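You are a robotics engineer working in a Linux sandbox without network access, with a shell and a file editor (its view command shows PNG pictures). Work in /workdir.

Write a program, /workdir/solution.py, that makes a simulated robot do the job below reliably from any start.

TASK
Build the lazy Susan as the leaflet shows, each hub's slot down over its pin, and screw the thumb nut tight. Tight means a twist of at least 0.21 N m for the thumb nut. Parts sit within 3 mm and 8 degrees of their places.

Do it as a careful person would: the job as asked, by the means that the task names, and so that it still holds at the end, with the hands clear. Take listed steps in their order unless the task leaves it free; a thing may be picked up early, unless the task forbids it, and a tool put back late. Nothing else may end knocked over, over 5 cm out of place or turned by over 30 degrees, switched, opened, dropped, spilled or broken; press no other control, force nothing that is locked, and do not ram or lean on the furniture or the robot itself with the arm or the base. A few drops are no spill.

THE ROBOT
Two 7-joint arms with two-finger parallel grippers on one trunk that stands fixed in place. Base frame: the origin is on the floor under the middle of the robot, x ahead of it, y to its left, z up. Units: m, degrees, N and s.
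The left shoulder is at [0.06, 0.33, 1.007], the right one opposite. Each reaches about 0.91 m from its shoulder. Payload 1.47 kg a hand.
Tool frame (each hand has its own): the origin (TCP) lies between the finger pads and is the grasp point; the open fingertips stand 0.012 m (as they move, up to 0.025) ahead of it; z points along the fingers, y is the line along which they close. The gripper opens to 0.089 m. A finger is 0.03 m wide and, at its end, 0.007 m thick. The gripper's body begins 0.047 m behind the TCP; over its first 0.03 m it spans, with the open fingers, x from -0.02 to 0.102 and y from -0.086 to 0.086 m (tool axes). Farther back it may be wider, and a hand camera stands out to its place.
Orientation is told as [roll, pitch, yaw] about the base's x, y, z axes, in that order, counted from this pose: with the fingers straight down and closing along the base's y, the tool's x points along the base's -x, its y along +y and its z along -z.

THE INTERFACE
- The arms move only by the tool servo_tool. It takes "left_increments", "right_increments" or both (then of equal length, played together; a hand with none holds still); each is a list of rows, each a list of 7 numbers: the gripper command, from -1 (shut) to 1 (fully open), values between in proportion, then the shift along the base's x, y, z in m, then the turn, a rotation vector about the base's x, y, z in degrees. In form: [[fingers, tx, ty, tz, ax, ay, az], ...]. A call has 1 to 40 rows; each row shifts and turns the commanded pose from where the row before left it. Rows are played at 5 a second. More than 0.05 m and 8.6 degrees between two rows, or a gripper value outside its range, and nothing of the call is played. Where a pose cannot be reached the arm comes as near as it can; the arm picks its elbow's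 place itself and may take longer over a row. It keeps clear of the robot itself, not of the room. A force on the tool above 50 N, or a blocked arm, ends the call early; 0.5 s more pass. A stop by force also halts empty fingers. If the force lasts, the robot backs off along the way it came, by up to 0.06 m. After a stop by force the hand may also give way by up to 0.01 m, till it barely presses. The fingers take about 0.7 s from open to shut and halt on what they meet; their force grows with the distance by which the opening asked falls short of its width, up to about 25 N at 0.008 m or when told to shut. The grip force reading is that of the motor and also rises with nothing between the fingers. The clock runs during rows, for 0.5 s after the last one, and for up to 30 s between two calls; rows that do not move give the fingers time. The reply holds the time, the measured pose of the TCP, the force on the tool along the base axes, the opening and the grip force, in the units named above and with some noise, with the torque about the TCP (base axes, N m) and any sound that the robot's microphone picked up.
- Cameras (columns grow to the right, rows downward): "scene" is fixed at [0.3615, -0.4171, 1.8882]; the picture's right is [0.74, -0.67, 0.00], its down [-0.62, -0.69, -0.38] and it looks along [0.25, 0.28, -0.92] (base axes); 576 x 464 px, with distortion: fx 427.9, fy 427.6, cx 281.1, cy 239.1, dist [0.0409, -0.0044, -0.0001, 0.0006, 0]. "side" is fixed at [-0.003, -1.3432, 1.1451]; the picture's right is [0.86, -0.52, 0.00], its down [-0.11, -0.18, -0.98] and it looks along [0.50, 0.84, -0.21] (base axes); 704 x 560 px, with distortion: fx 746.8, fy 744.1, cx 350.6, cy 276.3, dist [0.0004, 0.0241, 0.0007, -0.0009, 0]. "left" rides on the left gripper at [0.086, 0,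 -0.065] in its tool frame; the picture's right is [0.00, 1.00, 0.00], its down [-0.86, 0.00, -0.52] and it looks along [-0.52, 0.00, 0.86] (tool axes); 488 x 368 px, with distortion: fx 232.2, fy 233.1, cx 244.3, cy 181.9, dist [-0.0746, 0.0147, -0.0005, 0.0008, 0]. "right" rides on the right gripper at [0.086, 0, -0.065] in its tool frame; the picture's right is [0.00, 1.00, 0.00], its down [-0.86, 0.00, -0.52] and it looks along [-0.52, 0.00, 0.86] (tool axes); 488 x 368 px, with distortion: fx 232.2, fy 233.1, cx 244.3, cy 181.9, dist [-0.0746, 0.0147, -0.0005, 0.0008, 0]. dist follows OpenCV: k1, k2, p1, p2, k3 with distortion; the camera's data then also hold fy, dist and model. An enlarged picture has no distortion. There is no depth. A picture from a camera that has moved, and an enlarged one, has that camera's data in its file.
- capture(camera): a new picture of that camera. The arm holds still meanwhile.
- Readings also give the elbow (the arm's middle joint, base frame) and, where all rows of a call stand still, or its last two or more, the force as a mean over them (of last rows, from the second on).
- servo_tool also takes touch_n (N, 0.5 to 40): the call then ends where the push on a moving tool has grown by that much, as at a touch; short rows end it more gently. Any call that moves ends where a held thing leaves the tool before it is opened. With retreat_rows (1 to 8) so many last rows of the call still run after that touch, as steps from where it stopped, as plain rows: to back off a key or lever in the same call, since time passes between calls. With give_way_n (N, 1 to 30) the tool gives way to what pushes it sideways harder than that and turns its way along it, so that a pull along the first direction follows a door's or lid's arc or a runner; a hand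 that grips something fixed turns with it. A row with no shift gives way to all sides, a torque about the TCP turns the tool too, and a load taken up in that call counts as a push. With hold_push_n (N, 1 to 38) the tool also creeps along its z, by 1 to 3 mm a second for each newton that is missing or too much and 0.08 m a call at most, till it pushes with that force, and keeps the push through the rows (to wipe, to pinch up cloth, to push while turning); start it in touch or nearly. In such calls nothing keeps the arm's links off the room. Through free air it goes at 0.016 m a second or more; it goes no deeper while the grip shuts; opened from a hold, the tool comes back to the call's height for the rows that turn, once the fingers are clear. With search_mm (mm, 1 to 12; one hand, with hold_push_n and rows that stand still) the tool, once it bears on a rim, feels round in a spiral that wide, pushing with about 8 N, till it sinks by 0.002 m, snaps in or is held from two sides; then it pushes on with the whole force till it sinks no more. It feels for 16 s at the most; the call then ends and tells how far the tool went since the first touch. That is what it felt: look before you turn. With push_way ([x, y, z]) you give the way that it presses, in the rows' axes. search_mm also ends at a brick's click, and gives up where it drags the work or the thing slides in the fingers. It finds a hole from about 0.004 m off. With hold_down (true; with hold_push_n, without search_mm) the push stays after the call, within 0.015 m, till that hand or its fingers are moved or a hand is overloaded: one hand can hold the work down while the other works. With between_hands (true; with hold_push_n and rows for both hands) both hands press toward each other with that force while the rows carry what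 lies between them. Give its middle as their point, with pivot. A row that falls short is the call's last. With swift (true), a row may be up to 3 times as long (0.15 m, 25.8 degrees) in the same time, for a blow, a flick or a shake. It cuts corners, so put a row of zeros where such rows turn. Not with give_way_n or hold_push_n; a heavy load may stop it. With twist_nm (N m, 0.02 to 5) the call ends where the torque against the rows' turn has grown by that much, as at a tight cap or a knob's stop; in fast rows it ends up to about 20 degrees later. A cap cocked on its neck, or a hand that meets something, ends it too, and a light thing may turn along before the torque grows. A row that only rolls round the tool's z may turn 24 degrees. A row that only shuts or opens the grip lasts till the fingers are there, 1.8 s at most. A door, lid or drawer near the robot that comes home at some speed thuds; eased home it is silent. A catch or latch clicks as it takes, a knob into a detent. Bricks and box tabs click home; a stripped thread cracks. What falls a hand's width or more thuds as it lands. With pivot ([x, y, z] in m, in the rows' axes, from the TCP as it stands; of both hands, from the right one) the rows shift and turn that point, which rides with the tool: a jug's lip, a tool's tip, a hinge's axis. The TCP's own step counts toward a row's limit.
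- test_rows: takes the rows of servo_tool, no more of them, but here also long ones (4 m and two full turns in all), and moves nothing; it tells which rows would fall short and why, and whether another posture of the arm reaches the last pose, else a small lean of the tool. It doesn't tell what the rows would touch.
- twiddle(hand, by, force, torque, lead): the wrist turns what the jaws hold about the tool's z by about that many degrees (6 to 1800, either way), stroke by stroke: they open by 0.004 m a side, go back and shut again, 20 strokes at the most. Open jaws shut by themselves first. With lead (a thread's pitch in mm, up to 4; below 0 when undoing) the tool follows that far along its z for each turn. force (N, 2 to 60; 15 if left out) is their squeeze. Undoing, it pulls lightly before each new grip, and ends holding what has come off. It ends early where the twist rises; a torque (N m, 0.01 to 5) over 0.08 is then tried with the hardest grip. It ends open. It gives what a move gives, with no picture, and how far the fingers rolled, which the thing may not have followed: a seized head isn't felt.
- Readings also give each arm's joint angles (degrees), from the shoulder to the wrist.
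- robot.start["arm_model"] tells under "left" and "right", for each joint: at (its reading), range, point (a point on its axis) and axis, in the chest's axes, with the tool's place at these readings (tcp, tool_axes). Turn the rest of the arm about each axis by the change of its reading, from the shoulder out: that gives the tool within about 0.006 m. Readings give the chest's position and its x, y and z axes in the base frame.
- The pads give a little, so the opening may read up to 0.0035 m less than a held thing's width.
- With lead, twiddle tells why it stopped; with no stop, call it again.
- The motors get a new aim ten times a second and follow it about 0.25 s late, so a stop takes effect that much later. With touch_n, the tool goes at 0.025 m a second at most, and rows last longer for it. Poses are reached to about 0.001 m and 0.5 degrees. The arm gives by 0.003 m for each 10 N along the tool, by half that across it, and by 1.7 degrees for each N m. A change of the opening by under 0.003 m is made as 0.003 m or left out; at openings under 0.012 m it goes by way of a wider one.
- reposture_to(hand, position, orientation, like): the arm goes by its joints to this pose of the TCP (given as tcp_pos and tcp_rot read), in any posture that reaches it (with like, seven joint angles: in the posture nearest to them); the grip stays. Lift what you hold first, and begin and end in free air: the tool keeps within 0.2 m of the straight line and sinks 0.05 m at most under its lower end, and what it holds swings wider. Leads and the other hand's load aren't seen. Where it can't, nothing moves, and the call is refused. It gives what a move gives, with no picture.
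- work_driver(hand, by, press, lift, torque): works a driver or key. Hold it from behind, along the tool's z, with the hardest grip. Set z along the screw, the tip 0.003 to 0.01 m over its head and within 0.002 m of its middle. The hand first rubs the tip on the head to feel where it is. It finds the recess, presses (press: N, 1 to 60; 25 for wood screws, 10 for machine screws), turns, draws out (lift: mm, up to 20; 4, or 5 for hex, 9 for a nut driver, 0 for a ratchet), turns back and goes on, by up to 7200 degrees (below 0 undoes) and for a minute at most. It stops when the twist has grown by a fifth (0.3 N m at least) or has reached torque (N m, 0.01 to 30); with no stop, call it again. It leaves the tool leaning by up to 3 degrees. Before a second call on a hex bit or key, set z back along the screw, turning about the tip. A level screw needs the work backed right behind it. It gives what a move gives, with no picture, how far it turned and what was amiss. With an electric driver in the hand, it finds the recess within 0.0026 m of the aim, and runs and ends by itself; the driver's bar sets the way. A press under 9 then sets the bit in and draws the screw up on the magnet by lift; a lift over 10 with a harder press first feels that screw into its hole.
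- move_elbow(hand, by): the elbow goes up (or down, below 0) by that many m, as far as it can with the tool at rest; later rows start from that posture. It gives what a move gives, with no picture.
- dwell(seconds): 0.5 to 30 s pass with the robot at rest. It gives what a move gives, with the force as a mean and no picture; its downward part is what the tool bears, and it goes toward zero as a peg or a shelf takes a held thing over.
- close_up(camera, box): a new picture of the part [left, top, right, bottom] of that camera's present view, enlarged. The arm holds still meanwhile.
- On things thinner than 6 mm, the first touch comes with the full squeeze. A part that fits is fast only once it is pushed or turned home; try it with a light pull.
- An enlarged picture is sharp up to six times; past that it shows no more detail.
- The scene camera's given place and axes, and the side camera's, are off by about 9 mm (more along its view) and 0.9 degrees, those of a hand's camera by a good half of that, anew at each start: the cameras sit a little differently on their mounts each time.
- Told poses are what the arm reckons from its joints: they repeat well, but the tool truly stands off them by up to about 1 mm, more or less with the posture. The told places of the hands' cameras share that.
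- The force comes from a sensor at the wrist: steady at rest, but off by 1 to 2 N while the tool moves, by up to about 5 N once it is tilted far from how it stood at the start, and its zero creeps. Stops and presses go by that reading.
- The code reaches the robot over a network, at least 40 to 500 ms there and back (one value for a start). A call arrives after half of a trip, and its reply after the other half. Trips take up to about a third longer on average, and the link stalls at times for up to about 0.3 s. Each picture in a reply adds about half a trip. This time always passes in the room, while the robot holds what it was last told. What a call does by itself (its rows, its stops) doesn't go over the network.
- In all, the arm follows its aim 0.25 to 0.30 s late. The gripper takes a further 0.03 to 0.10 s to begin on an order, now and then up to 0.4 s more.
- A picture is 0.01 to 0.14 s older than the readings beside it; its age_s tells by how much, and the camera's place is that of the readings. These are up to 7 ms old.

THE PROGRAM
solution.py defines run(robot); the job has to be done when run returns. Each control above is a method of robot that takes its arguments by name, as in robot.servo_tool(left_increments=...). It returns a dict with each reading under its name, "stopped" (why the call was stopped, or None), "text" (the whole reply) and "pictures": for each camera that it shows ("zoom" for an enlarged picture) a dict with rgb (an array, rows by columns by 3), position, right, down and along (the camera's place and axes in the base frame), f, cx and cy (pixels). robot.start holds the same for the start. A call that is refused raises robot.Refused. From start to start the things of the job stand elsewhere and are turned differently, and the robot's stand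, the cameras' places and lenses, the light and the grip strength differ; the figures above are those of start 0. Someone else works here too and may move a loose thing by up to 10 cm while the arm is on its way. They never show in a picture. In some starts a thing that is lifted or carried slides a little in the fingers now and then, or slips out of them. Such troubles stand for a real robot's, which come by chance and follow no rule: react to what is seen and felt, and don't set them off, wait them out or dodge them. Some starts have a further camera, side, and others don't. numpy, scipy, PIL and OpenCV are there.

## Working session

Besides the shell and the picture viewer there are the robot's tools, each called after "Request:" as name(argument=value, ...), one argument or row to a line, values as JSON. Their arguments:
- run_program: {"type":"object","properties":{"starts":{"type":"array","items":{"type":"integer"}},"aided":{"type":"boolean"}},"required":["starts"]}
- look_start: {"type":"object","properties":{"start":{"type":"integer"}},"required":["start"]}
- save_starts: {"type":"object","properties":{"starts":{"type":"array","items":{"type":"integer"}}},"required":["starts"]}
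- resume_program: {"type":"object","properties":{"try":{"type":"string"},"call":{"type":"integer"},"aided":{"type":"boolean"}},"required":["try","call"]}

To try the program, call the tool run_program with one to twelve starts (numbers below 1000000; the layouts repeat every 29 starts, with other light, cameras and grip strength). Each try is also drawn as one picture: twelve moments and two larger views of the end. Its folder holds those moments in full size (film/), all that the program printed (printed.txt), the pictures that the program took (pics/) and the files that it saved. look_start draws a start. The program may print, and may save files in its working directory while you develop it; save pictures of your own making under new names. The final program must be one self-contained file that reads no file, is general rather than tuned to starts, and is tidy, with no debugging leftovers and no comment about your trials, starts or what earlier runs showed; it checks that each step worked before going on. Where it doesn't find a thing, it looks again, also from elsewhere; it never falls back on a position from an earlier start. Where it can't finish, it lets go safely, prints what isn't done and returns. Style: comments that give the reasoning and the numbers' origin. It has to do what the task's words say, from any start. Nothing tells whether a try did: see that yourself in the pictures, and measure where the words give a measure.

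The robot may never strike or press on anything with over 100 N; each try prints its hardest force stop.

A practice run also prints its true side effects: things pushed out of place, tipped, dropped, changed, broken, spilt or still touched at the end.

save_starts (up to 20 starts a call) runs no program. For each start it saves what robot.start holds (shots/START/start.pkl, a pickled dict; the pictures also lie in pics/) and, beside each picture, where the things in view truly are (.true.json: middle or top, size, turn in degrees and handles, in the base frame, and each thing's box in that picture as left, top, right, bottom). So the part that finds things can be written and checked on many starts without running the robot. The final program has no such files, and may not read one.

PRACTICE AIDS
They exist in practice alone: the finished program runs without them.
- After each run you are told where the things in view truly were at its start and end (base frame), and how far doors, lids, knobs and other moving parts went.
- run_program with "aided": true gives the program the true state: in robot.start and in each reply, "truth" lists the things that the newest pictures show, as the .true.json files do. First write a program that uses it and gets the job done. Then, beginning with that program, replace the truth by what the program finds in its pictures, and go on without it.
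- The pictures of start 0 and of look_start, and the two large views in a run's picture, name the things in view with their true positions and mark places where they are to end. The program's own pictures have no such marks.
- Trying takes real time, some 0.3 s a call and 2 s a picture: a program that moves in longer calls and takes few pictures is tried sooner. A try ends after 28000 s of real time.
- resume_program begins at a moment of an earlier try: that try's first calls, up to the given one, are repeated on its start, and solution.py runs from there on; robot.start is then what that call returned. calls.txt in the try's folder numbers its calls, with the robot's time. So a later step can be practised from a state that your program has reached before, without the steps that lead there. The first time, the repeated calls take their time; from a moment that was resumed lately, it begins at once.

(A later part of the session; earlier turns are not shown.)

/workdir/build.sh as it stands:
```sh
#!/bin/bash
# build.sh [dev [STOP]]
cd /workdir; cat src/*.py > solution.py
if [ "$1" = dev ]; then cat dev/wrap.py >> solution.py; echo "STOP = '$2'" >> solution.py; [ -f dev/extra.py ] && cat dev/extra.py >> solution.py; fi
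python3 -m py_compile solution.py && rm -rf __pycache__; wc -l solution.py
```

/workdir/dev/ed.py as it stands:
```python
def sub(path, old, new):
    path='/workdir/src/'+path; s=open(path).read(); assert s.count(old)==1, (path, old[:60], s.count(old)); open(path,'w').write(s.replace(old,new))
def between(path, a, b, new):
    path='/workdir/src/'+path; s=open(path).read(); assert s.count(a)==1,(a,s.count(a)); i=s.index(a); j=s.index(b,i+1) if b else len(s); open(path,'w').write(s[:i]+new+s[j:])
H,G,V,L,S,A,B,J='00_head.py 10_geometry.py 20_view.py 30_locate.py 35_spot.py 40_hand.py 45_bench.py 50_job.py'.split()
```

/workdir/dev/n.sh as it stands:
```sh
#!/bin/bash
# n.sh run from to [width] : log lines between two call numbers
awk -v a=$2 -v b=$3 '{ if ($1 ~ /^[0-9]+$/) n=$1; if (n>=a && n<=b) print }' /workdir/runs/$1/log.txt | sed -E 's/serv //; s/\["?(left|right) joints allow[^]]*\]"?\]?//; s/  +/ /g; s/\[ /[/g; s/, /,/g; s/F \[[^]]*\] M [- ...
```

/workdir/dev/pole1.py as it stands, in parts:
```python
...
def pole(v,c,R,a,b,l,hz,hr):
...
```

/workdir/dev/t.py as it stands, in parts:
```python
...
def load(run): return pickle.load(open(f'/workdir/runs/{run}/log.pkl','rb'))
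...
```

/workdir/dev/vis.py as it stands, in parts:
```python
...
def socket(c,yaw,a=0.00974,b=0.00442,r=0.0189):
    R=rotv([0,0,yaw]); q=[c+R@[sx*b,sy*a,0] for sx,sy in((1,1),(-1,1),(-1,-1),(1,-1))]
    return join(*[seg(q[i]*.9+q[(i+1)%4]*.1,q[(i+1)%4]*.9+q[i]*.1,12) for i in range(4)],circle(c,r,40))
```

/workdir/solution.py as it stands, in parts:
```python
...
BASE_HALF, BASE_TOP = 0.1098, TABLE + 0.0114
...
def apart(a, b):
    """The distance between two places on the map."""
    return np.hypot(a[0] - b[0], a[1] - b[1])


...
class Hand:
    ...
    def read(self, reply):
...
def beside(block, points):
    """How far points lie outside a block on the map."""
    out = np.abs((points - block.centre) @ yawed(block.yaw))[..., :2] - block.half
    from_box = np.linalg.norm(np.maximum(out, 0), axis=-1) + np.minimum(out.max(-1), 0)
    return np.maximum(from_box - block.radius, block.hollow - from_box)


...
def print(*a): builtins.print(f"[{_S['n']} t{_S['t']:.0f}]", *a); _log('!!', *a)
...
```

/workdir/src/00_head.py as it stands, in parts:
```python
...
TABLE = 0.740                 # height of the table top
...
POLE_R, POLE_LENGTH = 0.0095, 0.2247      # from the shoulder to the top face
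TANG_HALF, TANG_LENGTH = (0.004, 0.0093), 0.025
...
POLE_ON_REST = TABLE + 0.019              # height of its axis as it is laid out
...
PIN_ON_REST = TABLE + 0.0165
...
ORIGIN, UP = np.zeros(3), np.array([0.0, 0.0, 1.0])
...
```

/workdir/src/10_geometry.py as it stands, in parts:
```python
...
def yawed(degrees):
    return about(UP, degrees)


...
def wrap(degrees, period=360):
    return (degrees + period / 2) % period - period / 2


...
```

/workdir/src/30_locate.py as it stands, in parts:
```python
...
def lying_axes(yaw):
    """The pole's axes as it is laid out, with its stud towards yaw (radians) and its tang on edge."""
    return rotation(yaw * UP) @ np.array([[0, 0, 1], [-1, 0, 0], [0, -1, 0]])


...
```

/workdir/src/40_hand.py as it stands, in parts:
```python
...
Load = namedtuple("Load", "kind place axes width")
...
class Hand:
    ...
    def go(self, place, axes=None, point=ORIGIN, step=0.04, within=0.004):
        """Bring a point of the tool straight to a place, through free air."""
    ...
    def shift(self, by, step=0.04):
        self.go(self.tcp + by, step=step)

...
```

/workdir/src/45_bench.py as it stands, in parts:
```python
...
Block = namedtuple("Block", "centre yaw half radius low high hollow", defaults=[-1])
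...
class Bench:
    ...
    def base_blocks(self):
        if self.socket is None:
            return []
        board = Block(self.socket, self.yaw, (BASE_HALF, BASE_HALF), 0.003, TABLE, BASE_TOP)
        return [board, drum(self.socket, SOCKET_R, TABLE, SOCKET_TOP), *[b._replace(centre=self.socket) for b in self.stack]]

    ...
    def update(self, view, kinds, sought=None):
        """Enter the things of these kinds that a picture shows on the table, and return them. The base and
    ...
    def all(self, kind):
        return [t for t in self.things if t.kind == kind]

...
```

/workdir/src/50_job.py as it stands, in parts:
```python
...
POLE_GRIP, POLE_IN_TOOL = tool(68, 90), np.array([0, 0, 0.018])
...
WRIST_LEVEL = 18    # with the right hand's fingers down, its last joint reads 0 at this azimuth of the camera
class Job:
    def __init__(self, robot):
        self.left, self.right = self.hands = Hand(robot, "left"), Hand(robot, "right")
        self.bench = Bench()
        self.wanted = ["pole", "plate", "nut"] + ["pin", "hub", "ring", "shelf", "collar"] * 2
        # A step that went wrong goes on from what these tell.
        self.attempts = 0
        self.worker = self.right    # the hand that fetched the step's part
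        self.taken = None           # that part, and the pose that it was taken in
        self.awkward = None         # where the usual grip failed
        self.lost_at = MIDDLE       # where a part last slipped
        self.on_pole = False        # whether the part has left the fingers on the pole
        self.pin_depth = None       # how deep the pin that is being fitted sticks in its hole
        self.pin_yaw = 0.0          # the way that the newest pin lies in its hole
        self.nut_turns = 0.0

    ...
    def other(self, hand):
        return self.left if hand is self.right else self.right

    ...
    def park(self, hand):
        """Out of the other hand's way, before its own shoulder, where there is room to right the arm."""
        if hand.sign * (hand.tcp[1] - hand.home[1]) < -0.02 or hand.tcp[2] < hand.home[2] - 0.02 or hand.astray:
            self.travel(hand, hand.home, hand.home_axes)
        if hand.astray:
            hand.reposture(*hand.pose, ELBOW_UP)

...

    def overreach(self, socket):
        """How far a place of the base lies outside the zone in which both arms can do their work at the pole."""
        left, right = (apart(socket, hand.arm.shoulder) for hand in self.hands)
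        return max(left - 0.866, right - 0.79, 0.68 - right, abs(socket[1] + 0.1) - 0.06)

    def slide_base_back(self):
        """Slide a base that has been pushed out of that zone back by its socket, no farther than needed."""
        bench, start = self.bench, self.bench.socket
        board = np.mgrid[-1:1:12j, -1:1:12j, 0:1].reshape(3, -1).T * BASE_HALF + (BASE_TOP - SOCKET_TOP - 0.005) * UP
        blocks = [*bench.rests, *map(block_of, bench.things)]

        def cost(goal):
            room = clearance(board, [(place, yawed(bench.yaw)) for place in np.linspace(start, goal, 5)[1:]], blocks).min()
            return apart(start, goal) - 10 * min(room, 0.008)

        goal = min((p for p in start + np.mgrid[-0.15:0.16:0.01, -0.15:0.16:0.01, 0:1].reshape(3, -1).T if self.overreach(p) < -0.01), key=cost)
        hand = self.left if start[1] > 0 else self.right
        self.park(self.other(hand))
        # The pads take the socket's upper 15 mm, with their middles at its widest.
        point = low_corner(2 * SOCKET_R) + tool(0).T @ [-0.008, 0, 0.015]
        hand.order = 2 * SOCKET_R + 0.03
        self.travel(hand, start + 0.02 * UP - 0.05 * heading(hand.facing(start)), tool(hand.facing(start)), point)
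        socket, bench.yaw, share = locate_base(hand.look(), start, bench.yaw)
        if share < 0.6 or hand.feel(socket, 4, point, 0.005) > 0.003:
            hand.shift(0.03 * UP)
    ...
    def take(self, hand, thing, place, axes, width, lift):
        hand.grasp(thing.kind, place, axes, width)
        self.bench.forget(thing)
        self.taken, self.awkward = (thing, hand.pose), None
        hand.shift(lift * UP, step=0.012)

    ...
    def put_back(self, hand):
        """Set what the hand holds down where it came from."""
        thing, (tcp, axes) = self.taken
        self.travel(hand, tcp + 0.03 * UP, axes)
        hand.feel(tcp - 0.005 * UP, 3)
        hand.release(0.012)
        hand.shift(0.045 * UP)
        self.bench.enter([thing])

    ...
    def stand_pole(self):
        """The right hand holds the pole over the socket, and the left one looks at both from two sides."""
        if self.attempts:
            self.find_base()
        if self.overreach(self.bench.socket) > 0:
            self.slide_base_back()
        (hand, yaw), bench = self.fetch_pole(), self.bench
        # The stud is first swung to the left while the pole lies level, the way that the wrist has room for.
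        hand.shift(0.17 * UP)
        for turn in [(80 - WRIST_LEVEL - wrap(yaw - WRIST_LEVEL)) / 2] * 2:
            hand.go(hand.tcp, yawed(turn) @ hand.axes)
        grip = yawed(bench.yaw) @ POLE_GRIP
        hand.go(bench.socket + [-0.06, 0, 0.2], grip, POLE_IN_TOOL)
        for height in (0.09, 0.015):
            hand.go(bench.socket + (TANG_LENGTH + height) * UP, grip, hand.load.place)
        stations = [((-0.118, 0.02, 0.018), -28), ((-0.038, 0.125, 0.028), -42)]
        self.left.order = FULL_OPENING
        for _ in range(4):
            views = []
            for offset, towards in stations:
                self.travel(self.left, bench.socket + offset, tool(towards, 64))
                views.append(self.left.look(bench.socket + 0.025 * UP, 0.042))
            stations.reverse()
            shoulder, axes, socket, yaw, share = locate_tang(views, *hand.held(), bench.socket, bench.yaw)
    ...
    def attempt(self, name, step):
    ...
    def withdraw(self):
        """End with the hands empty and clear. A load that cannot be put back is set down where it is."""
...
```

```bash
cd /workdir/dev; python3 - <<'E'
from ed import *
sub(J,"""        self.awkward = None         # where the usual grip failed
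""","""        self.way_back = []          # poses that it has been swung through since
        self.awkward = None         # where the usual grip failed
""")
sub(J,"""        self.taken, self.awkward = (thing, hand.pose), None
""","""        self.taken, self.way_back, self.awkward = (thing, hand.pose), [], None
""")
sub(J,'''        """Set what the hand holds down where it came from."""
        thing, (tcp, axes) = self.taken
''','''        """Set what the hand holds down where it came from. A wide swing is undone the way it was
        made, since the shortest way round may run the wrist into its stop."""
        thing, (tcp, axes) = self.taken
        self.park(self.other(hand))
        while self.way_back:
            hand.go(*self.way_back.pop())
''')
between(J,"""        hand.shift(0.17 * UP)
        for turn in [(80""","""        stations = [((-0.118""","""        turn, grip = 80 - WRIST_LEVEL - wrap(yaw - WRIST_LEVEL), yawed(bench.yaw) @ POLE_GRIP
        way = [(hand.tcp + 0.17 * UP, yawed(share * turn) @ hand.axes) for share in (0, 0.5, 1)]
        way.append((bench.socket + [-0.06, 0, 0.2] - grip @ POLE_IN_TOOL, grip))
        way += [(bench.socket + (TANG_LENGTH + height) * UP - grip @ hand.load.place, grip) for height in (0.09, 0.015)]
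        for pose in way:
            self.way_back.append(hand.pose)
            hand.go(*pose)
""")
E
sed -n '/def stand_pole/,/for _ in range(4)/p' ../src/50_job.py; sed -n 1,12p ../runs/055_start105/log.txt | cut -c1-600; grep -n "map" ../runs/055_start105/log.txt | cut -c1-500; sed -n '/^Thing/p' ../src/*.py; sed -n 40,50p ../runs/055_start105/calls.txt
```

```text
    def stand_pole(self):
        """The right hand holds the pole over the socket, and the left one looks at both from two sides."""
        if self.attempts:
            self.find_base()
        if self.overreach(self.bench.socket) > 0:
            self.slide_base_back()
        (hand, yaw), bench = self.fetch_pole(), self.bench
        # The stud is first swung to the left while the pole lies level, the way that the wrist has room for.
        turn, grip = 80 - WRIST_LEVEL - wrap(yaw - WRIST_LEVEL), yawed(bench.yaw) @ POLE_GRIP
        way = [(hand.tcp + 0.17 * UP, yawed(share * turn) @ hand.axes) for share in (0, 0.5, 1)]
        way.append((bench.socket + [-0.06, 0, 0.2] - grip @ POLE_IN_TOOL, grip))
        way += [(bench.socket + (TANG_LENGTH + height) * UP - grip @ hand.load.place, grip) for height in (0.09, 0.015)]
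        for pose in way:
            self.way_back.append(hand.pose)
            hand.go(*pose)
        stations = [((-0.118, 0.02, 0.018), -28), ((-0.038, 0.125, 0.028), -42)]
        self.left.order = FULL_OPENING
        for _ in range(4):
== look over the table
1 t4 repo l 0 [0.5202 0.3799 0.8895] az0 F [1.1, 2.1, 0.2] M -0.24 o 0.0888 [-11   7  -4 164 -16 -47   3]  
2 t6 serv l 3 [0.5198 0.3799 0.89  ] az0 F [0.8, 1.7, 0.1] M -0.19 o 0.0 [-11   7  -4 164 -16 -47   3]  
  ~ map 3 hub(0.584,0.137;0.98) ring(0.582,0.216;0.95) plate(0.585,0.336;0.89) collar(0.565,0.276;0.81) pole(0.887,0.550;0.71) pole(0.653,0.556;0.50) shelf(0.755,0.250;0.83)
4 t12 serv l 8 [0.52   0.1403 0.8902] az-10 F [0.5, 1.7, -0.3] M -0.17 o 0.0 [ 21  13  16 154  34 -46 -12]  
  ~ map 5 plate(0.587,0.329;0.98) ring(0.585,0.206;0.97) collar(0.567,0.269;0.90) hub(0.587,0.125;0.68) pin(0.711,0.074;0.63) pole(0.563,-0.055;0.59) shelf(0.761,0.233;0.95)
6 t20 repo r 0 [ 0.52   -0.4995  0.8896] az-0 F [-0.4, 0.0, 0.2] M 0.01 o 0.0888 [-32  14  -9 151 -50 -47  15]  
7 t23 serv r 3 [ 0.5201 -0.4995  0.8896] az-0 F [-0.5, -0.1, 0.2] M 0.01 o 0.0 [-32  14  -9 151 -50 -47  15]  
  ~ map 8 hub(0.575,-0.314;0.98) ring(0.579,-0.396;0.96) collar(0.672,-0.396;0.91) pin(0.645,-0.314;0.81) nut(0.587,-0.535;0.76) shelf(0.845,-0.435;0.96)
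9 t28 serv r 8 [ 0.519  -0.2606  0.8907] az10 F [-0.5, -0.1, 0.4] M 0.0 o 0.0 [ -2   7  10 164  -3 -47   0]  
  ~ map 10 hub(0.574,-0.303;0.99) ring(0.576,-0.387;0.96) collar(0.670,-0.387;0.91) pin(0.642,-0.305;0.81) pole(0.569,-0.075;0.81) shelf(0.842,-0.426;0.97)
== check the right camera
4:  ~ map 3 hub(0.584,0.137;0.98) ring(0.582,0.216;0.95) plate(0.585,0.336;0.89) collar(0.565,0.276;0.81) pole(0.887,0.550;0.71) pole(0.653,0.556;0.50) shelf(0.755,0.250;0.83)
6:  ~ map 5 plate(0.587,0.329;0.98) ring(0.585,0.206;0.97) collar(0.567,0.269;0.90) hub(0.587,0.125;0.68) pin(0.711,0.074;0.63) pole(0.563,-0.055;0.59) shelf(0.761,0.233;0.95)
9:  ~ map 8 hub(0.575,-0.314;0.98) ring(0.579,-0.396;0.96) collar(0.672,-0.396;0.91) pin(0.645,-0.314;0.81) nut(0.587,-0.535;0.76) shelf(0.845,-0.435;0.96)
11:  ~ map 10 hub(0.574,-0.303;0.99) ring(0.576,-0.387;0.96) collar(0.670,-0.387;0.91) pin(0.642,-0.305;0.81) pole(0.569,-0.075;0.81) shelf(0.842,-0.426;0.97)
33:  ~ map 27 hub(0.589,0.127;0.98) ring(0.586,0.211;0.94) pole(0.566,-0.084;0.78) pin(0.715,0.077;0.59) shelf(0.767,0.237;0.73)
40 106.3 s servo_tool
41 108.1 s servo_tool
42 110.0 s servo_tool
43 114.1 s servo_tool
44 114.7 s close_up
45 117.5 s servo_tool
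46 118.2 s close_up
47 121.8 s servo_tool
48 123.2 s servo_tool
49 124.6 s move_elbow
50 126.0 s servo_tool
```

```bash
cd /workdir; grep -n "Thing =" src/*.py; cat > dev/extra.py <<'E'
# ---- resume probe: base moved while the pole is held
import pickle as _pk
_S0 = _pk.load(open('/workdir/shots/18/start.pkl', 'rb')) if False else None
_run0 = _run
def _run(robot):
    for k, v in ARM.items(): robot.start.setdefault(k, v)
    for side in ('left', 'right'):
        robot.start['pictures'].setdefault(side, dict(rgb=np.zeros((368, 488, 3), np.uint8), f=232.2, cx=244.3, cy=181.9))
    robot.start.update({k: v for k, v in robot.dwell(seconds=0.5).items() if k.startswith(('left_', 'right_'))})
    for side in ('left', 'right'): robot.start['pictures'][side] = robot.capture(camera=side)['pictures'][side]
    job = Job(robot); b = job.bench
    job.right.mount = np.array([0.0042, 0.0053, -0.0099, 0.0039, -0.0052, 0.0014, -0.0008]); job.left.mount = np.array([0.0039, -0.0067, -0.0081, 0.0021, 0.0112, -0.0159, 0.0008])
    b.socket, b.yaw = np.array([0.7829, -0.0963, 0.7823]), 9.4
    T = lambda k, x, y, yaw=0: Thing(k, np.array([x, y, dict(pin=PIN_ON_REST, pole=POLE_ON_REST).get(k, TABLE)]), yaw, 0.9)
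    b.things = [T('plate', .587, .329), T('ring', .585, .206), T('collar', .567, .269), T('hub', .587, .125), T('pin', .715, .077, -9), T('shelf', .761, .233), T('hub', .574, -.303), T('ring', .576, -.387), T('collar', .67, -.387), T('pin', .642, -.305), T('nut', .587, -.535), T('shelf', .842, -.426)]
    hand = job.right; yaw = 270.411; lying = lying_axes(np.radians(yaw)); axes = lying @ POLE_GRIP; tcp = np.array([0.5722, -0.0719, 0.7754]); middle = np.array([0.5646, -0.0713, 0.759])
    hand.order = 0
    hand.load = Load('pole', axes.T @ (middle - POLE_LENGTH / 2 * lying[:, 2] - tcp) * [1, 0, 1], axes.T @ lying, 0.0189)
    job.taken = (T('pole', .566, -.084, 90), (tcp, axes)); b.rests.append(Block(middle, yaw, (0.09, 0.016), 0, TABLE, POLE_ON_REST + 0.002))
    turn, grip = 80 - WRIST_LEVEL - wrap(yaw - WRIST_LEVEL), yawed(b.yaw) @ POLE_GRIP
    job.way_back = [(tcp + 0.03 * UP, axes)] + [(tcp + 0.2 * UP, yawed(s * turn) @ axes) for s in (0, 0.5, 1)] + [(b.socket + [-0.06, 0, 0.2] - grip @ POLE_IN_TOOL, grip), (b.socket + (TANG_LENGTH + 0.09) * UP - grip @ hand.load.place, grip)]
    first = [1]
    def step():
        job.attempts = max(job.attempts, 1); job.stand_pole()
    steps = list(job.steps())[3:]
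    steps[0] = (steps[0][0], step)
    for s in steps: job.attempt(*s)
    job.withdraw()
E
python3 - <<'E'
import pickle
s=pickle.load(open('/workdir/shots/18/start.pkl','rb'))
import json,numpy as np
open('/workdir/dev/extra.py','a').write('ARM = '+json.dumps({'arm_model':s['arm_model'],'chest position':s['chest position']},default=lambda o:np.asarray(o).tolist())+'\n')
E
./build.sh dev ""
```

```text
2175 solution.py
```

Request:
resume_program(
  try="055_start105",
  call=46,
  aided=true,
)

```text
start 105: the program crashed; ended at 119 s after 0 calls; force stops 0; side effects: carousel pole is still touched; picture: runs/056_start105/film.png
truly, at the start (base frame, m): carousel base middle [0.782, -0.096, 0.761], turned -81.0 degrees; carousel pole middle [0.564, -0.07, 0.759], turned 0.0 degrees; shelf pin middle [0.716, 0.077, 0.757], turned -99.0 degrees; shelf hub middle [0.588, 0.128, 0.751], turned -91.0 degrees; bearing ring middle [0.585, 0.213, 0.744], turned -81.0 degrees; carousel shelf middle [0.77, 0.243, 0.755], turned -89.0 degrees; shelf collar middle [0.566, 0.276, 0.747], turned -90.0 degrees; shelf pin middle [0.641, -0.312, 0.757], turned -81.0 degrees; shelf hub middle [0.57, -0.31, 0.751], turned -110.0 degrees; bearing ring middle [0.573, -0.396, 0.744], turned -91.0 degrees; carousel shelf middle [0.849, -0.436, 0.755], turned -95.0 degrees; shelf collar middle [0.67, -0.397, 0.747], turned -113.0 degrees; pivot plate middle [0.586, 0.338, 0.746], turned -94.0 degrees; thumb nut middle [0.584, -0.54, 0.747], turned -115.0 degrees; pole rest middle [0.565, -0.069, 0.749], turned -90.0 degrees; pin rest middle [0.641, -0.311, 0.748], turned -81.0 degrees
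truly, at the end (base frame, m): carousel base middle [0.713, -0.137, 0.761], turned -81.0 degrees; carousel pole middle [0.783, -0.096, 0.933], turned 108.0 degrees; shelf pin middle [0.716, 0.077, 0.757], turned -99.0 degrees; shelf hub middle [0.588, 0.128, 0.751], turned -91.0 degrees; bearing ring middle [0.585, 0.213, 0.744], turned -81.0 degrees; carousel shelf middle [0.77, 0.243, 0.755], turned -89.0 degrees; shelf collar middle [0.566, 0.276, 0.747], turned -90.0 degrees; shelf pin middle [0.641, -0.312, 0.757], turned -81.0 degrees; shelf hub middle [0.57, -0.31, 0.751], turned -110.0 degrees; bearing ring middle [0.573, -0.396, 0.744], turned -91.0 degrees; carousel shelf middle [0.849, -0.436, 0.755], turned -95.0 degrees; shelf collar middle [0.67, -0.397, 0.747], turned -113.0 degrees; pivot plate middle [0.586, 0.338, 0.746], turned -94.0 degrees; thumb nut middle [0.584, -0.54, 0.747], turned -115.0 degrees; pin rest middle [0.716, 0.078, 0.748], turned -99.0 degrees; pole rest middle [0.565, -0.069, 0.749], turned -90.0 degrees
 74, in <module>
          ~~~~~~~~~~~~~~^^^^^^^^^^^^^^^
  File "<frozen runpy>", line 294, in run_path
  File "<frozen runpy>", line 98, in _run_module_code
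  File "<frozen runpy>", line 88, in _run_code
  File "solution.py", line 2175, in <module>
    ARM = {"arm_model": {"left": {"at": [39.35, -15.68, -14.5, 121.65, -4.05, 73.6, -153.5], "range": [[-175.0, 175.0], [-116.0, 118.0], [-175.0, 175.0], [-3.0, 181.0], [-175.0, 175.0], [-95.0, 178.0], [-175.0, 175.0]], "point": [[0.06, 0.33, 0.0], [0.06, 0.33, 0.0], [-0.0012, 0.3802, 0.2821], [0.0449, 0.3593, 0.2958], [0.3609, 0.2078, 0.2733], [0.3609, 0.2078, 0.2733], [0.4289, 0.1739, 0.1763]], "axis": [[0.0, 0.0, -1.0], [0.6341, 0.7733, 0.0], [0.209, -0.1714, -0.9628], [0.4274, 0.9015, -0.0677], [-0.8584, 0.4282, 0.2824], [0.4463, 0.8949, 0.0], [0.0001, 0.0, 1.0]], "slides": [false, false, false, false, false, false, false], "tcp": [0.4289, 0.1739, 0.0265], "tool_axes": [[-1.0, 0.0001, 0.0001], [0.0001, 1.0, 0.0], [-0.0001, 0.0, -1.0]]}, "right": {"at": [-66.71, 28.94, 93.39, 109.11, -30.01, 74.92, -144.23], "range": [[-175.0, 175.0], [-116.0, 118.0], [-175.0, 175.0], [-3.0, 181.0], [-175.0, 175.0], [-95.0, 178.0], [-175.0, 175.0]], "point": [[0.06, -0.33, 0.0], [0.06, -0.33, 0.0], [0.1161, -0.4602, 0.2564], [0.1631, -0.437, 0.2579], [0.4685, -0.2654, 0.2339], [0.4685, -0.2654, 0.2339], [0.5303, -0.221, 0.1369]], "axis": [[0.0, 0.0, 1.0], [0.9185, 0.3954, 0.0], [0.1914, -0.4445, 0.8751], [-0.3998, 0.779, 0.4831], [0.7844, 0.5635, -0.2594], [-0.5834, 0.8122, 0.0], [0.0006, 0.0005, -1.0]], "slides": [false, false, false, false, false, false, false], "tcp": [0.5304, -0.2209, -0.0129], "tool_axes": [[-1.0, 0.0014, -0.0006], [0.0014, 1.0, 0.0005], [0.0006, 0.0005, -1.0]]}}, "chest position": [-0.0, 0.0001, 1.0069]}
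                                                                                                                                                                                                                                                                                                                                                                                                                                                                                                                                                                                                          ^^^^^
NameError: name 'false' is not defined. Did you mean: 'False'?
```

```bash
cd /workdir; sed -i 's/^ARM = /false = False\nARM = /' dev/extra.py; ./build.sh dev ""
```

```text
2176 solution.py
```

Request:
resume_program(
  try="055_start105",
  call=46,
  aided=true,
)

```text
start 105: the program ran to its end; ended at 122 s after 3 calls; force stops 0; side effects: carousel pole is still touched; picture: runs/057_start105/film.png
truly, at the start (base frame, m): carousel base middle [0.782, -0.096, 0.761], turned -81.0 degrees; carousel pole middle [0.564, -0.07, 0.759], turned 0.0 degrees; shelf pin middle [0.716, 0.077, 0.757], turned -99.0 degrees; shelf hub middle [0.588, 0.128, 0.751], turned -91.0 degrees; bearing ring middle [0.585, 0.213, 0.744], turned -81.0 degrees; carousel shelf middle [0.77, 0.243, 0.755], turned -89.0 degrees; shelf collar middle [0.566, 0.276, 0.747], turned -90.0 degrees; shelf pin middle [0.641, -0.312, 0.757], turned -81.0 degrees; shelf hub middle [0.57, -0.31, 0.751], turned -110.0 degrees; bearing ring middle [0.573, -0.396, 0.744], turned -91.0 degrees; carousel shelf middle [0.849, -0.436, 0.755], turned -95.0 degrees; shelf collar middle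 [0.67, -0.397, 0.747], turned -113.0 degrees; pivot plate middle [0.586, 0.338, 0.746], turned -94.0 degrees; thumb nut middle [0.584, -0.54, 0.747], turned -115.0 degrees; pole rest middle [0.565, -0.069, 0.749], turned -90.0 degrees; pin rest middle [0.641, -0.311, 0.748], turned -81.0 degrees
truly, at the end (base frame, m): carousel base middle [0.713, -0.137, 0.761], turned -81.0 degrees; carousel pole middle [0.783, -0.096, 0.933], turned 108.0 degrees; shelf pin middle [0.716, 0.077, 0.757], turned -99.0 degrees; shelf hub middle [0.588, 0.128, 0.751], turned -91.0 degrees; carousel shelf middle [0.77, 0.243, 0.755], turned -89.0 degrees; shelf collar middle [0.566, 0.276, 0.747], turned -90.0 degrees; shelf pin middle [0.641, -0.312, 0.757], turned -81.0 degrees; shelf hub middle [0.57, -0.31, 0.751], turned -110.0 degrees; bearing ring middle [0.573, -0.396, 0.744], turned -91.0 degrees; carousel shelf middle [0.849, -0.436, 0.755], turned -95.0 degrees; shelf collar middle [0.67, -0.397, 0.747], turned -113.0 degrees; thumb nut middle [0.584, -0.54, 0.747], turned -115.0 degrees; pin rest middle [0.716, 0.078, 0.748], turned -99.0 degrees; pole rest middle [0.565, -0.069, 0.749], turned -90.0 degrees; pin rest middle [0.641, -0.311, 0.748], turned -81.0 degrees; carousel leaflet middle [1.092, 0.174, 0.873], turned -87.0 degrees
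Traceback (most recent call last):
  File "solution.py", line 2110, in run
    try: _run(_Robot(robot))
         ~~~~^^^^^^^^^^^^^^^
  File "solution.py", line 2161, in _run
    b.things = [T('plate', .587, .329), T('ring', .585, .206), T('collar', .567, .269), T('hub', .587, .125), T('pin', .715, .077, -9), T('shelf', .761, .233), T('hub', .574, -.303), T('ring', .576, -.387), T('collar', .67, -.387), T('pin', .642, -.305), T('nut', .587, -.535), T('shelf', .842, -.426)]
                ~^^^^^^^^^^^^^^^^^^^^^
  File "solution.py", line 2160, in <lambda>
    T = lambda k, x, y, yaw=0: Thing(k, np.array([x, y, dict(pin=PIN_ON_REST, pole=POLE_ON_REST).get(k, TABLE)]), yaw, 0.9)
                               ^^^^^
NameError: name 'Thing' is not defined. Did you mean: 'swing'?

calls 3 time 120 cpu 1
```

```bash
cd /workdir; cat src/35_spot.py
```

```text
# ---------------------------------------------------------------- spotting loose things

# The part of the table that the arms reach; the leaflet stands behind it.
AREA = np.array([[0.515, -0.72], [1.01, 0.56]])

# A top face's (brightness, blueness), as logarithms of its ratio to the brown table's: that cancels
# exposure and colour cast.
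WHITE, BLUE, GREY, BLACK = (0.8, 0.38), (0.23, 0.93), (0.08, 0.39), (-0.5, 0.39)
COLOUR = {"hub": WHITE, "ring": BLUE, "collar": GREY, "plate": WHITE, "nut": BLACK}

# place is the middle of the underside for round parts, of the axis for pins and the pole, and of
# the socket's top for the base. yaw is the way that a pin or the pole lies, or the base's x.
Sighting = namedtuple("Sighting", "kind place yaw score")


class Overhead:
    """A picture redrawn as a map with square cells, true to scale at the height z."""

    def __init__(self, view, z, cell):
        self.cell = cell
        # Farther than 0.42 m from the camera a pixel spans over 2 mm, too much for the small parts.
        reach = 0.42 if cell < 0.002 else 0.7
        low, high = np.maximum(AREA[0], view.eye[:2] - reach), np.minimum(AREA[1], view.eye[:2] + reach)
        self.cells = np.stack(np.meshgrid(*[np.arange(a, b, cell) for a, b in zip(low, high)], [z], indexing="ij"), -1)[:, :, 0]
        rays = self.cells - view.eye
        distance = np.linalg.norm(rays, axis=2)
        pixels = view.project(self.cells)
        # Far off its axis the lens formula folds back into the picture.
        valid = (rays @ view.axes[2] > 0.5 * distance) & (distance < reach)
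        self.seen = (view.lookup(view.clear, pixels) * valid).astype(np.float32)
        self.colours = view.colours(pixels)
        r, g, b = np.moveaxis(np.log((self.colours + 2) / (view.table_colour() + 2)), -1, 0).astype(np.float32)
        self.brightness, self.blueness, self.greenness = (r + g + b) / 3, b - r, g - (r + b) / 2

    def stencil(self, reach, yaw=0.0):
        """Offsets along and across yaw of the cells round a middle one, and their distances."""
        steps = np.arange(-int(reach / self.cell), int(reach / self.cell) + 1) * self.cell
        x, y = np.tensordot(yawed(-yaw)[:2, :2], np.meshgrid(steps, steps, indexing="ij"), 1)
        return x, y, np.hypot(x, y) + 1e-9

    def total(self, image, weights):
        return cv2.filter2D(image * self.seen, -1, weights.astype(np.float32), borderType=cv2.BORDER_CONSTANT)

    def mean(self, image, shape):
        """The mean of what is seen of a shape, laid round each cell; it fades where under 60% is seen."""
        return self.total(image, shape) / np.maximum(self.total(1, shape), 0.6 * shape.sum())

    def roundness(self, *radii):
        """For each radius, how much of a circle round each cell runs along edges."""
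        field = edge_field(self.colours, 1.0)
        x, y, r = self.stencil(max(radii) + 3 * self.cell)
        for radius in radii:
            ring = np.exp(-0.5 * ((r - radius) / (0.55 * self.cell)) ** 2)
            along = self.total(field[0], ring * (y * y - x * x) / r ** 2) + self.total(field[1], ring * 2 * x * y / r ** 2)
            yield along / np.maximum(self.total(1, ring), 0.75 * ring.sum())

    def best_yaw(self, shade, yaws, reach, shapes):
        """By how much shade is higher in the first of shapes(x, y) than in each of the others,
        at the yaw that suits each cell best."""
        scores = []
        for yaw in yaws:
            body, *borders = shapes(*self.stencil(reach, yaw)[:2])
            scores.append(np.min([self.total(shade, body / body.sum() - b / b.sum()) for b in borders], 0))
        return np.max(scores, 0), np.asarray(yaws)[np.argmax(scores, 0)]

    def peaks(self, kind, score, least, apart, drop=0.0, yaws=None):
        score, found = score.copy(), []
        while score.max() > least and len(found) < 4:
            at = np.unravel_index(score.argmax(), score.shape)
            found.append(Sighting(kind, self.cells[at] - drop * UP, 0.0 if yaws is None else yaws[at], score[at]))
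            score[np.linalg.norm(self.cells - self.cells[at], axis=2) < apart] = -1
        return found


def spot_small_round(view, kind, floor):
    """An edge round the top, one round the bore, and the right colour between them."""
    part = ROUND[kind]
    chart = Overhead(view, floor + part.height, 0.00125)
    outer, inner = chart.roundness(part.radius, part.bore)
    r = chart.stencil(part.radius)[2]
    face = (r > part.bore + 0.0015) & (r < part.radius - 0.0015)
    off = np.hypot((chart.mean(chart.brightness, face) - COLOUR[kind][0]) / 0.4,
                   (chart.mean(chart.blueness, face) - COLOUR[kind][1]) / 0.3)
    return chart.peaks(kind, (0.7 * outer + 0.3 * inner) * np.exp(-0.25 * off ** 4), 0.68, 0.03, part.height)


def spot_shelf(view, floor):
    """An edge along the rim, and white within it."""
    chart = Overhead(view, floor + TRAY_HEIGHT, 0.003)
    rim, = chart.roundness(TRAY_R)
    white = chart.mean(np.clip(chart.blueness / 0.25, 0, 1), chart.stencil(0.1)[2] < 0.1)
    return chart.peaks("shelf", rim * white, 0.65, 0.2, TRAY_HEIGHT)


def bar(half_length, half_width):
    """A bar, the strips on its two sides, and its continuation, so that a long edge does not pass."""
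    def shapes(x, y):
        beside = [(np.abs(x) < half_length) & (np.abs(y - s * 2.8 * half_width) < 0.7 * half_width) for s in (1, -1)]
        beyond = (np.abs(np.abs(x) - 1.4 * half_length) < 0.15 * half_length) & (np.abs(y) < 1.5 * half_width)
        return [(np.abs(x) < half_length) & (np.abs(y) < half_width), *beside, beyond]
    return shapes


def spot_pin(view, z):
    """Brass is greener and less blue than both the table and the wooden rest."""
    chart = Overhead(view, z, 0.00125)
    brass = np.clip((2 * chart.greenness - chart.blueness) / 0.7, 0, 1)
    score, yaws = chart.best_yaw(brass, np.arange(-90, 90, 10), 0.04, bar(PIN_HALF, 0.0025))
    return chart.peaks("pin", score, 0.42, 0.04, yaws=yaws)


def spot_pole(view, z):
    """The polished pole mirrors the grey ceiling along its top."""
    chart = Overhead(view, z, 0.003)
    score, yaws = chart.best_yaw(np.clip(chart.blueness / 0.3, 0, 1), np.arange(0, 180, 3), 0.18, bar(POLE_LENGTH / 2, 0.007))
    return chart.peaks("pole", score * (chart.cells[..., 0] < 0.9), 0.5, 0.2, yaws=yaws)


def spot_base(view):
    """A square tan board with a white socket in its middle."""
    def within_and_without(x, y):
        return [np.abs(np.maximum(np.abs(x), np.abs(y)) - BASE_HALF - s) < 0.006 for s in (-0.006, 0.006)]

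    chart = Overhead(view, BASE_TOP, 0.003)
    tan = ((chart.brightness > 0.15) & (chart.blueness < 0.1)).astype(np.float32)
    score, yaws = chart.best_yaw(tan, np.arange(-45, 45, 3), 0.175, within_and_without)
    socket = chart.mean(chart.brightness, chart.stencil(0.03)[2] < 0.03) > 0.4
    return chart.peaks("base", score * socket, 0.45, 0.2, BASE_TOP - SOCKET_TOP, yaws)


def spot(view, kind, floor=TABLE):
    if kind == "base":
        return spot_base(view)
    if kind == "pole":
        return spot_pole(view, POLE_ON_REST)
    if kind == "pin":
        return spot_pin(view, floor + PIN_ON_REST - TABLE)
    return spot_shelf(view, floor) if kind == "shelf" else spot_small_round(view, kind, floor)
```

```bash
cd /workdir; sed -i 's/Thing(k/Sighting(k/' dev/extra.py; ./build.sh dev ""
```

```text
2176 solution.py
```

Request:
resume_program(
  try="055_start105",
  call=46,
  aided=true,
)

```text
start 105: the program ran to its end; ended at 509 s after 150 calls; force stops 0; side effects: none; picture: runs/058_start105/film.png
truly, at the start (base frame, m): carousel base middle [0.782, -0.096, 0.761], turned -81.0 degrees; carousel pole middle [0.564, -0.07, 0.759], turned 0.0 degrees; shelf pin middle [0.716, 0.077, 0.757], turned -99.0 degrees; shelf hub middle [0.588, 0.128, 0.751], turned -91.0 degrees; bearing ring middle [0.585, 0.213, 0.744], turned -81.0 degrees; carousel shelf middle [0.77, 0.243, 0.755], turned -89.0 degrees; shelf collar middle [0.566, 0.276, 0.747], turned -90.0 degrees; shelf pin middle [0.641, -0.312, 0.757], turned -81.0 degrees; shelf hub middle [0.57, -0.31, 0.751], turned -110.0 degrees; bearing ring middle [0.573, -0.396, 0.744], turned -91.0 degrees; carousel shelf middle [0.849, -0.436, 0.755], turned -95.0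 degrees; shelf collar middle [0.67, -0.397, 0.747], turned -113.0 degrees; pivot plate middle [0.586, 0.338, 0.746], turned -94.0 degrees; thumb nut middle [0.584, -0.54, 0.747], turned -115.0 degrees; pole rest middle [0.565, -0.069, 0.749], turned -90.0 degrees; pin rest middle [0.641, -0.311, 0.748], turned -81.0 degrees
truly, at the end (base frame, m): carousel base middle [0.714, -0.137, 0.761], turned -81.0 degrees; carousel pole middle [0.565, -0.069, 0.759], turned 0.0 degrees; shelf pin middle [0.716, 0.077, 0.757], turned -99.0 degrees; shelf hub middle [0.588, 0.128, 0.751], turned -91.0 degrees; bearing ring middle [0.585, 0.213, 0.744], turned -81.0 degrees; carousel shelf middle [0.77, 0.243, 0.755], turned -89.0 degrees; shelf collar middle [0.566, 0.276, 0.747], turned -90.0 degrees; shelf pin middle [0.641, -0.312, 0.757], turned -81.0 degrees; shelf hub middle [0.57, -0.31, 0.751], turned -110.0 degrees; bearing ring middle [0.573, -0.396, 0.744], turned -91.0 degrees; carousel shelf middle [0.849, -0.436, 0.755], turned -95.0 degrees; shelf collar middle [0.67, -0.397, 0.747], turned -113.0 degrees; pivot plate middle [0.586, 0.338, 0.746], turned -94.0 degrees; thumb nut middle [0.584, -0.54, 0.747], turned -115.0 degrees; pole rest middle [0.565, -0.069, 0.749], turned -90.0 degrees; pin rest middle [0.641, -0.311, 0.748], turned -81.0 degrees
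[29 t190] stand the pole in the base: the fingers met something beside the pole
[44 t229] stand the pole in the base: the fingers met something beside the pole
[59 t268] stand the pole in the base: the fingers met something beside the pole
[74 t307] stand the pole in the base: the fingers met something beside the pole
[82 t325] stand the pole in the base: the pole's ends are not to be told
[96 t365] stand the pole in the base: the fingers met something beside the pole
[111 t404] stand the pole in the base: the fingers met something beside the pole
[127 t444] stand the pole in the base: the fingers met something beside the pole
[142 t485] stand the pole in the base: the fingers met something beside the pole
[150 t504] stand the pole in the base: the pole's ends are not to be told
Traceback (most recent call last):
  File "solution.py", line 2110, in run
    try: _run(_Robot(robot))
         ~~~~^^^^^^^^^^^^^^^
  File "solution.py", line 2173, in _run
    for s in steps: job.attempt(*s)
                    ~~~~~~~~~~~^^^^
  File "solution.py", line 2134, in _a2
    _att2(self, name, step)
    ~~~~~^^^^^^^^^^^^^^^^^^
  File "solution.py", line 2106, in _a
    _log('==', name); _att(self, name, step)
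                      ~~~~^^^^^^^^^^^^^^^^^^
  File "solution.py", line 2015, in attempt
    raise Unfinished("ten attempts failed")
<run_path>.Unfinished: ten attempts failed

calls 150 time 504 cpu 58
```

```bash
cd /workdir; dev/n.sh 058_start105 0 46 170; grep -E "^(27|28|29|42|43|44) " runs/058_start105/log.txt | cut -c1-330
```

```text
1 t120 dwel r 0 [0.7789 -0.1138 0.9352] az77 o 0.0189 [-21 65 38 66 67 63 -123] 
== stand the pole in the base
4 t125 l 11 [0.5499 0.32 0.8902] az-1 o 0.0888 [7 14 -7 159 -2 -53 2] 
5 t127 r 4 [0.7792 -0.1142 1.0106] az77 o 0.0189 [-22 58 39 68 67 62 -117] 
6 t129 r 4 [0.7186 -0.1133 0.9822] az77 o 0.0189 [-30 50 43 88 73 60 -129] 
7 t133 r 14 [0.5727 -0.0728 0.975 ] az-9 o 0.0189 [12 9 20 111 -24 46 -34] 
8 t136 r 13 [0.5722 -0.0712 0.9756] az-95 o 0.0189 [28 33 10 70 -22 92 43] 
9 t140 r 13 [0.5725 -0.0728 0.9749] az-180 o 0.0189 [22 43 1 52 8 105 113] 
10 t142 r 7 [0.5727 -0.0716 0.8056] az-180 o 0.0189 [23 48 0 73 9 80 110] 
11 t146 r 14 [0.5724 -0.071 0.7755] az-179 o 0.0189 [24 50 0 73 9 77 110] touch ['stop 12 (right hand): the force on the tool changed by as much as was asked; the command
12 t148 r 3 [0.572 -0.0709 0.7763] az-180 o 0.0308 [24 50 0 73 9 77 110] 
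13 t150 r 4 [0.572 -0.0713 0.8208] az-179 o 0.0308 [24 46 0 72 9 82 110] 
14 t156 r 16 [0.5498 -0.4393 0.8894] az-13 o 0.0308 [47 35 -68 155 -23 -57 39] 
15 t158 repo r 0 [0.5497 -0.4393 0.8899] az-12 o 0.0308 [-7 15 -6 157 -2 -52 2] 
16 t161 l 7 [0.5201 0.1398 0.8898] az-30 o 0.0 [12 11 2 157 -18 -44 4] 
18 t165 l 7 [0.55 0.3208 0.8895] az-2 o 0.0 [6 14 -6 159 -3 -54 3] 
19 t168 r 7 [0.5752 -0.28 0.8792] az-18 o 0.0 [22 24 5 144 52 -53 -14] 
20 t171 r 8 [0.4807 -0.0929 0.8352] az6 o 0.0 [36 31 15 148 47 -65 -7] 
 ~ map 21 hub(0.589,0.127;0.98) hub(0.570,-0.309;0.85) pin(0.640,-0.313;0.83) pole(0.569,-0.084;0.78) pin(0.712,0.077;0.62) shelf(0.767,0.237;0.80)
22 zoom r pole[0.565,-0.069,0.759]y0t90 base[0.714,-0.138,0.761]y-81t0
 ~ locate_lying_pole V22 -> ([0.5659 -0.07 0.759 ] 90.285 [0.9137 0.3242 0.2423])
 ~ locate_lying_pole V22 -> ([0.5659 -0.0708 0.759 ] 270.269 [0.9196 0.4136 0.5903])
23 t177 r 4 [0.4807 -0.0928 0.9152] az6 o 0.034 [37 14 17 150 58 -53 -19] 
24 t181 repo r 0 [0.5664 -0.0711 0.9091] az-180 o 0.034 [21 41 4 67 6 92 113] 
25 t183 r 5 [0.5907 -0.0705 0.8217] az-180 o 0.034 [21 51 3 64 6 85 111] 
 ~ locate_lying_pole V26 -> ([0.5657 -0.0701 0.759 ] 270.223 [0.7859 0.4548 0.2322])
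27 t186 r 3 [0.5834 -0.0705 0.8046] az180 o 0.034 [21 50 3 68 6 82 112] 
28 t188 r 9 [0.5735 -0.0702 0.7787] az180 o 0.034 [22 50 3 73 7 78 111] touch ['stop 9 (right hand): the force on the tool changed by as much as was asked; the commanded 
29 t190 r 4 [0.5923 -0.0709 0.8252] az180 o 0.034 [21 51 2 63 7 86 112] 
!! stand the pole in the base: the fingers met something beside the pole
30 t196 r 16 [0.5505 -0.4398 0.8894] az-13 o 0.034 [47 36 -69 155 -23 -58 41] 
31 t198 repo r 0 [0.5502 -0.4398 0.8899] az-13 o 0.034 [-7 15 -6 157 -1 -52 2] 
32 t201 l 7 [0.5197 0.1401 0.8906] az-30 o 0.0 [11 11 3 157 -19 -44 4] 
34 t205 l 7 [0.5499 0.3202 0.8893] az-1 o 0.0 [6 14 -5 159 -1 -54 1] 
35 t209 r 11 [0.4849 -0.0921 0.8349] az6 o 0.0 [34 32 17 148 46 -65 -8] 
 ~ map 36 hub(0.589,0.127;0.98) pin(0.640,-0.312;0.84) pole(0.566,-0.081;0.78) hub(0.569,-0.307;0.76) pin(0.717,0.077;0.68) shelf(0.770,0.237;0.85)
37 zoom r pole[0.565,-0.069,0.759]y0t90 base[0.714,-0.138,0.761]y-81t0
 ~ locate_lying_pole V37 -> ([0.5656 -0.0698 0.759 ] 90.155 [0.8979 0.3469 0.2584])
 ~ locate_lying_pole V37 -> ([0.5656 -0.0704 0.759 ] 270.324 [0.9052 0.4112 0.5617])
38 t216 r 4 [0.4843 -0.0924 0.9145] az6 o 0.034 [35 14 19 150 57 -53 -19] 
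39 t220 repo r 0 [0.5654 -0.0703 0.9094] az-179 o 0.034 [22 41 2 67 7 93 113] 
40 t222 r 5 [0.5912 -0.0705 0.8218] az-180 o 0.034 [22 51 1 64 7 86 111] 
 ~ locate_lying_pole V41 -> ([0.5659 -0.0705 0.759 ] 270.271 [0.7197 0.4707 0.1873])
42 t224 r 3 [0.5834 -0.0702 0.8039] az-180 o 0.034 [22 50 1 68 8 82 111] 
43 t227 r 9 [0.5738 -0.0705 0.7786] az-180 o 0.034 [23 50 1 73 8 78 110] touch ['stop 9 (right hand): the force on the tool changed by as much as was asked; the commanded
44 t229 r 4 [0.5927 -0.0702 0.8256] az-180 o 0.034 [22 51 1 63 7 86 110] 
!! stand the pole in the base: the fingers met something beside the pole
45 t235 r 16 [0.5504 -0.44 0.8897] az-13 o 0.034 [46 34 -67 155 -22 -57 38] 
46 t237 repo r 0 [0.55 -0.4404 0.8902] az-13 o 0.034 [-7 15 -6 157 -1 -52 2] 
27 t186 serv r 3 [ 0.5834 -0.0705  0.8046] az180 F [0.2, -0.4, -0.1] M -0.02 o 0.034 [ 21  50   3  68   6  82 112]  
28 t188 serv r 9 [ 0.5735 -0.0702  0.7787] az180 F [0.0, -0.3, 0.8] M -0.01 o 0.034 [ 22  50   3  73   7  78 111] touch ['stopped in row 9 (right hand): the force on the tool changed by as much as was asked; the commanded pose now l']
29 t190 serv r 4 [ 0.5923 -0.0709  0.8252] az180 F [0.6, -0.4, -0.1] M -0.02 o 0.034 [ 21  51   2  63   7  86 112]  
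42 t224 serv r 3 [ 0.5834 -0.0702  0.8039] az-180 F [0.2, 0.1, 0.2] M 0.01 o 0.034 [ 22  50   1  68   8  82 111]  
43 t227 serv r 9 [ 0.5738 -0.0705  0.7786] az-180 F [0.8, -0.2, 0.1] M -0.01 o 0.034 [ 23  50   1  73   8  78 110] touch ['stopped in row 9 (right hand): the force on the tool changed by as much as was asked; the commanded pose now l']
44 t229 serv r 4 [ 0.5927 -0.0702  0.8256] az-180 F [0.4, -0.2, -0.2] M -0.01 o 0.034 [ 22  51   1  63   7  86 110]  
```

```bash
cd /workdir; ./build.sh >/dev/null; python3 - <<'E'
import glob,json,numpy as np,sys
sys.path.insert(0,'/workdir')
exec(open('solution.py').read())
out=[]
for d in sorted(glob.glob('shots/*')):
    T={}
    for f in glob.glob(d+'/**/*.true.json',recursive=True):
        j=json.load(open(f))
        for t in (j if isinstance(j,list) else j.get('things',j.get('truth',[]))): T[t['name']]=t
    if 'carousel base' in T and 'carousel pole' in T:
        b,p=T['carousel base'],T['carousel pole']
        board=Block(np.array(b['centre']),b['yaw'],(BASE_HALF,BASE_HALF),0.003,TABLE,BASE_TOP)
        s=np.array(b['centre'])
        l,r=apart(s,[.06,.33]),apart(s,[.06,-.33])
        out.append((round(float(beside(board,np.array(p['centre']))),3),d,round(l,3),round(r,3),s[1]))
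for o in sorted(out)[:8]: print(o)
a=np.array([[o[2],o[3],o[4]] for o in out]); print(len(out),a.min(0),a.max(0))
E
```

```text
(0.034, 'shots/12', np.float64(0.774), np.float64(0.708), np.float64(-0.075))
(0.04, 'shots/16', np.float64(0.796), np.float64(0.7), np.float64(-0.109))
(0.046, 'shots/23', np.float64(0.797), np.float64(0.705), np.float64(-0.105))
(0.053, 'shots/25', np.float64(0.795), np.float64(0.708), np.float64(-0.099))
(0.055, 'shots/10', np.float64(0.801), np.float64(0.716), np.float64(-0.098))
(0.06, 'shots/5', np.float64(0.809), np.float64(0.707), np.float64(-0.117))
(0.062, 'shots/6', np.float64(0.799), np.float64(0.714), np.float64(-0.097))
(0.063, 'shots/13', np.float64(0.792), np.float64(0.72), np.float64(-0.083))
32 [ 0.774  0.7   -0.125] [ 0.861  0.782 -0.075]
```

```bash
cd /workdir/dev; python3 - <<'E'
from ed import *
between(J,"    def overreach(self, socket):","    def slide_base_back",'''    def misplacement(self, socket):
        """How far a place of the base lies outside the zone in which both arms can do their work at the pole.
        The fingers need 3 cm between the board and the lying pole; after a mishap, 4 cm are asked for."""
        left, right = (apart(socket, hand.arm.shoulder) for hand in self.hands)
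        board = self.bench.base_blocks()[0]._replace(centre=socket)
        crowding = [0.04 - beside(board, pole.place) for pole in self.bench.all("pole") if self.attempts]
        return max(left - 0.866, right - 0.79, 0.68 - right, abs(socket[1] + 0.1) - 0.06, *crowding)

''')
sub(J,"""        goal = min((p for p in start + np.mgrid[-0.15:0.16:0.01, -0.15:0.16:0.01, 0:1].reshape(3, -1).T if self.overreach(p) < -0.01), key=cost)
""","""        places = start + np.mgrid[-0.15:0.16:0.01, -0.15:0.16:0.01, 0:1].reshape(3, -1).T
        goal = min((place for place in places if self.misplacement(place) < -0.01), key=cost)
""")
sub(J,"if self.overreach(self.bench.socket) > 0:","if self.misplacement(self.bench.socket) > 0:")
E
cd ..; ./build.sh dev ""; grep -h "slipped" runs/*/printed.txt | sed -E 's/^\[[^]]*\] //' | sort | uniq -c; for d in runs/*; do if grep -q slipped $d/printed.txt 2>/dev/null && ! grep -q INJECT $d/printed.txt; then echo $d $(grep slipped $d/printed.txt | cut -c1-70); fi; done
```

```text
2180 solution.py
      2 fit the lower collar: the collar slipped out of the fingers
      2 fit the lower hub: the hub slipped out of the fingers
      4 fit the lower pin: the pin slipped out of the fingers
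      2 fit the lower ring: the ring slipped out of the fingers
      1 fit the lower shelf: the shelf slipped out of the fingers
      6 fit the pivot plate: the plate slipped out of the fingers
      2 fit the upper hub: the hub slipped out of the fingers
      3 fit the upper pin: the pin slipped out of the fingers
      2 fit the upper ring: the ring slipped out of the fingers
      2 fit the upper shelf: the shelf slipped out of the fingers
      4 screw the thumb nut tight: the nut slipped out of the fingers
      5 stand the pole in the base: the pole slipped out of the fingers
runs/032_start13 [247 t448] fit the lower ring: the ring slipped out of the fingers
runs/033_start11 [186 t345] fit the upper pin: the pin slipped out of the fingers
runs/033_start13 [310 t558] fit the pivot plate: the plate slipped out of the fingers
runs/037_start19 [385 t664] fit the pivot plate: the plate slipped out of the fingers
runs/040_start25 [461 t937] fit the pivot plate: the plate slipped out of the fingers
runs/040_start26 [383 t829] screw the thumb nut tight: the nut slipped out of the finge
runs/043_start0 [42 t89] stand the pole in the base: the pole slipped out of the finge
runs/043_start1 [43 t85] stand the pole in the base: the pole slipped out of the finge
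runs/043_start4 [42 t99] stand the pole in the base: the pole slipped out of the finge
runs/043_start5 [41 t105] stand the pole in the base: the pole slipped out of the fing
runs/043_start7 [42 t94] stand the pole in the base: the pole slipped out of the finge
runs/045_start99 [66 t143] fit the lower pin: the pin slipped out of the fingers
runs/055_start113 [158 t283] fit the lower shelf: the shelf slipped out of the fingers [290 t502] fit the upper ring: the ring slipped out of the fingers
```

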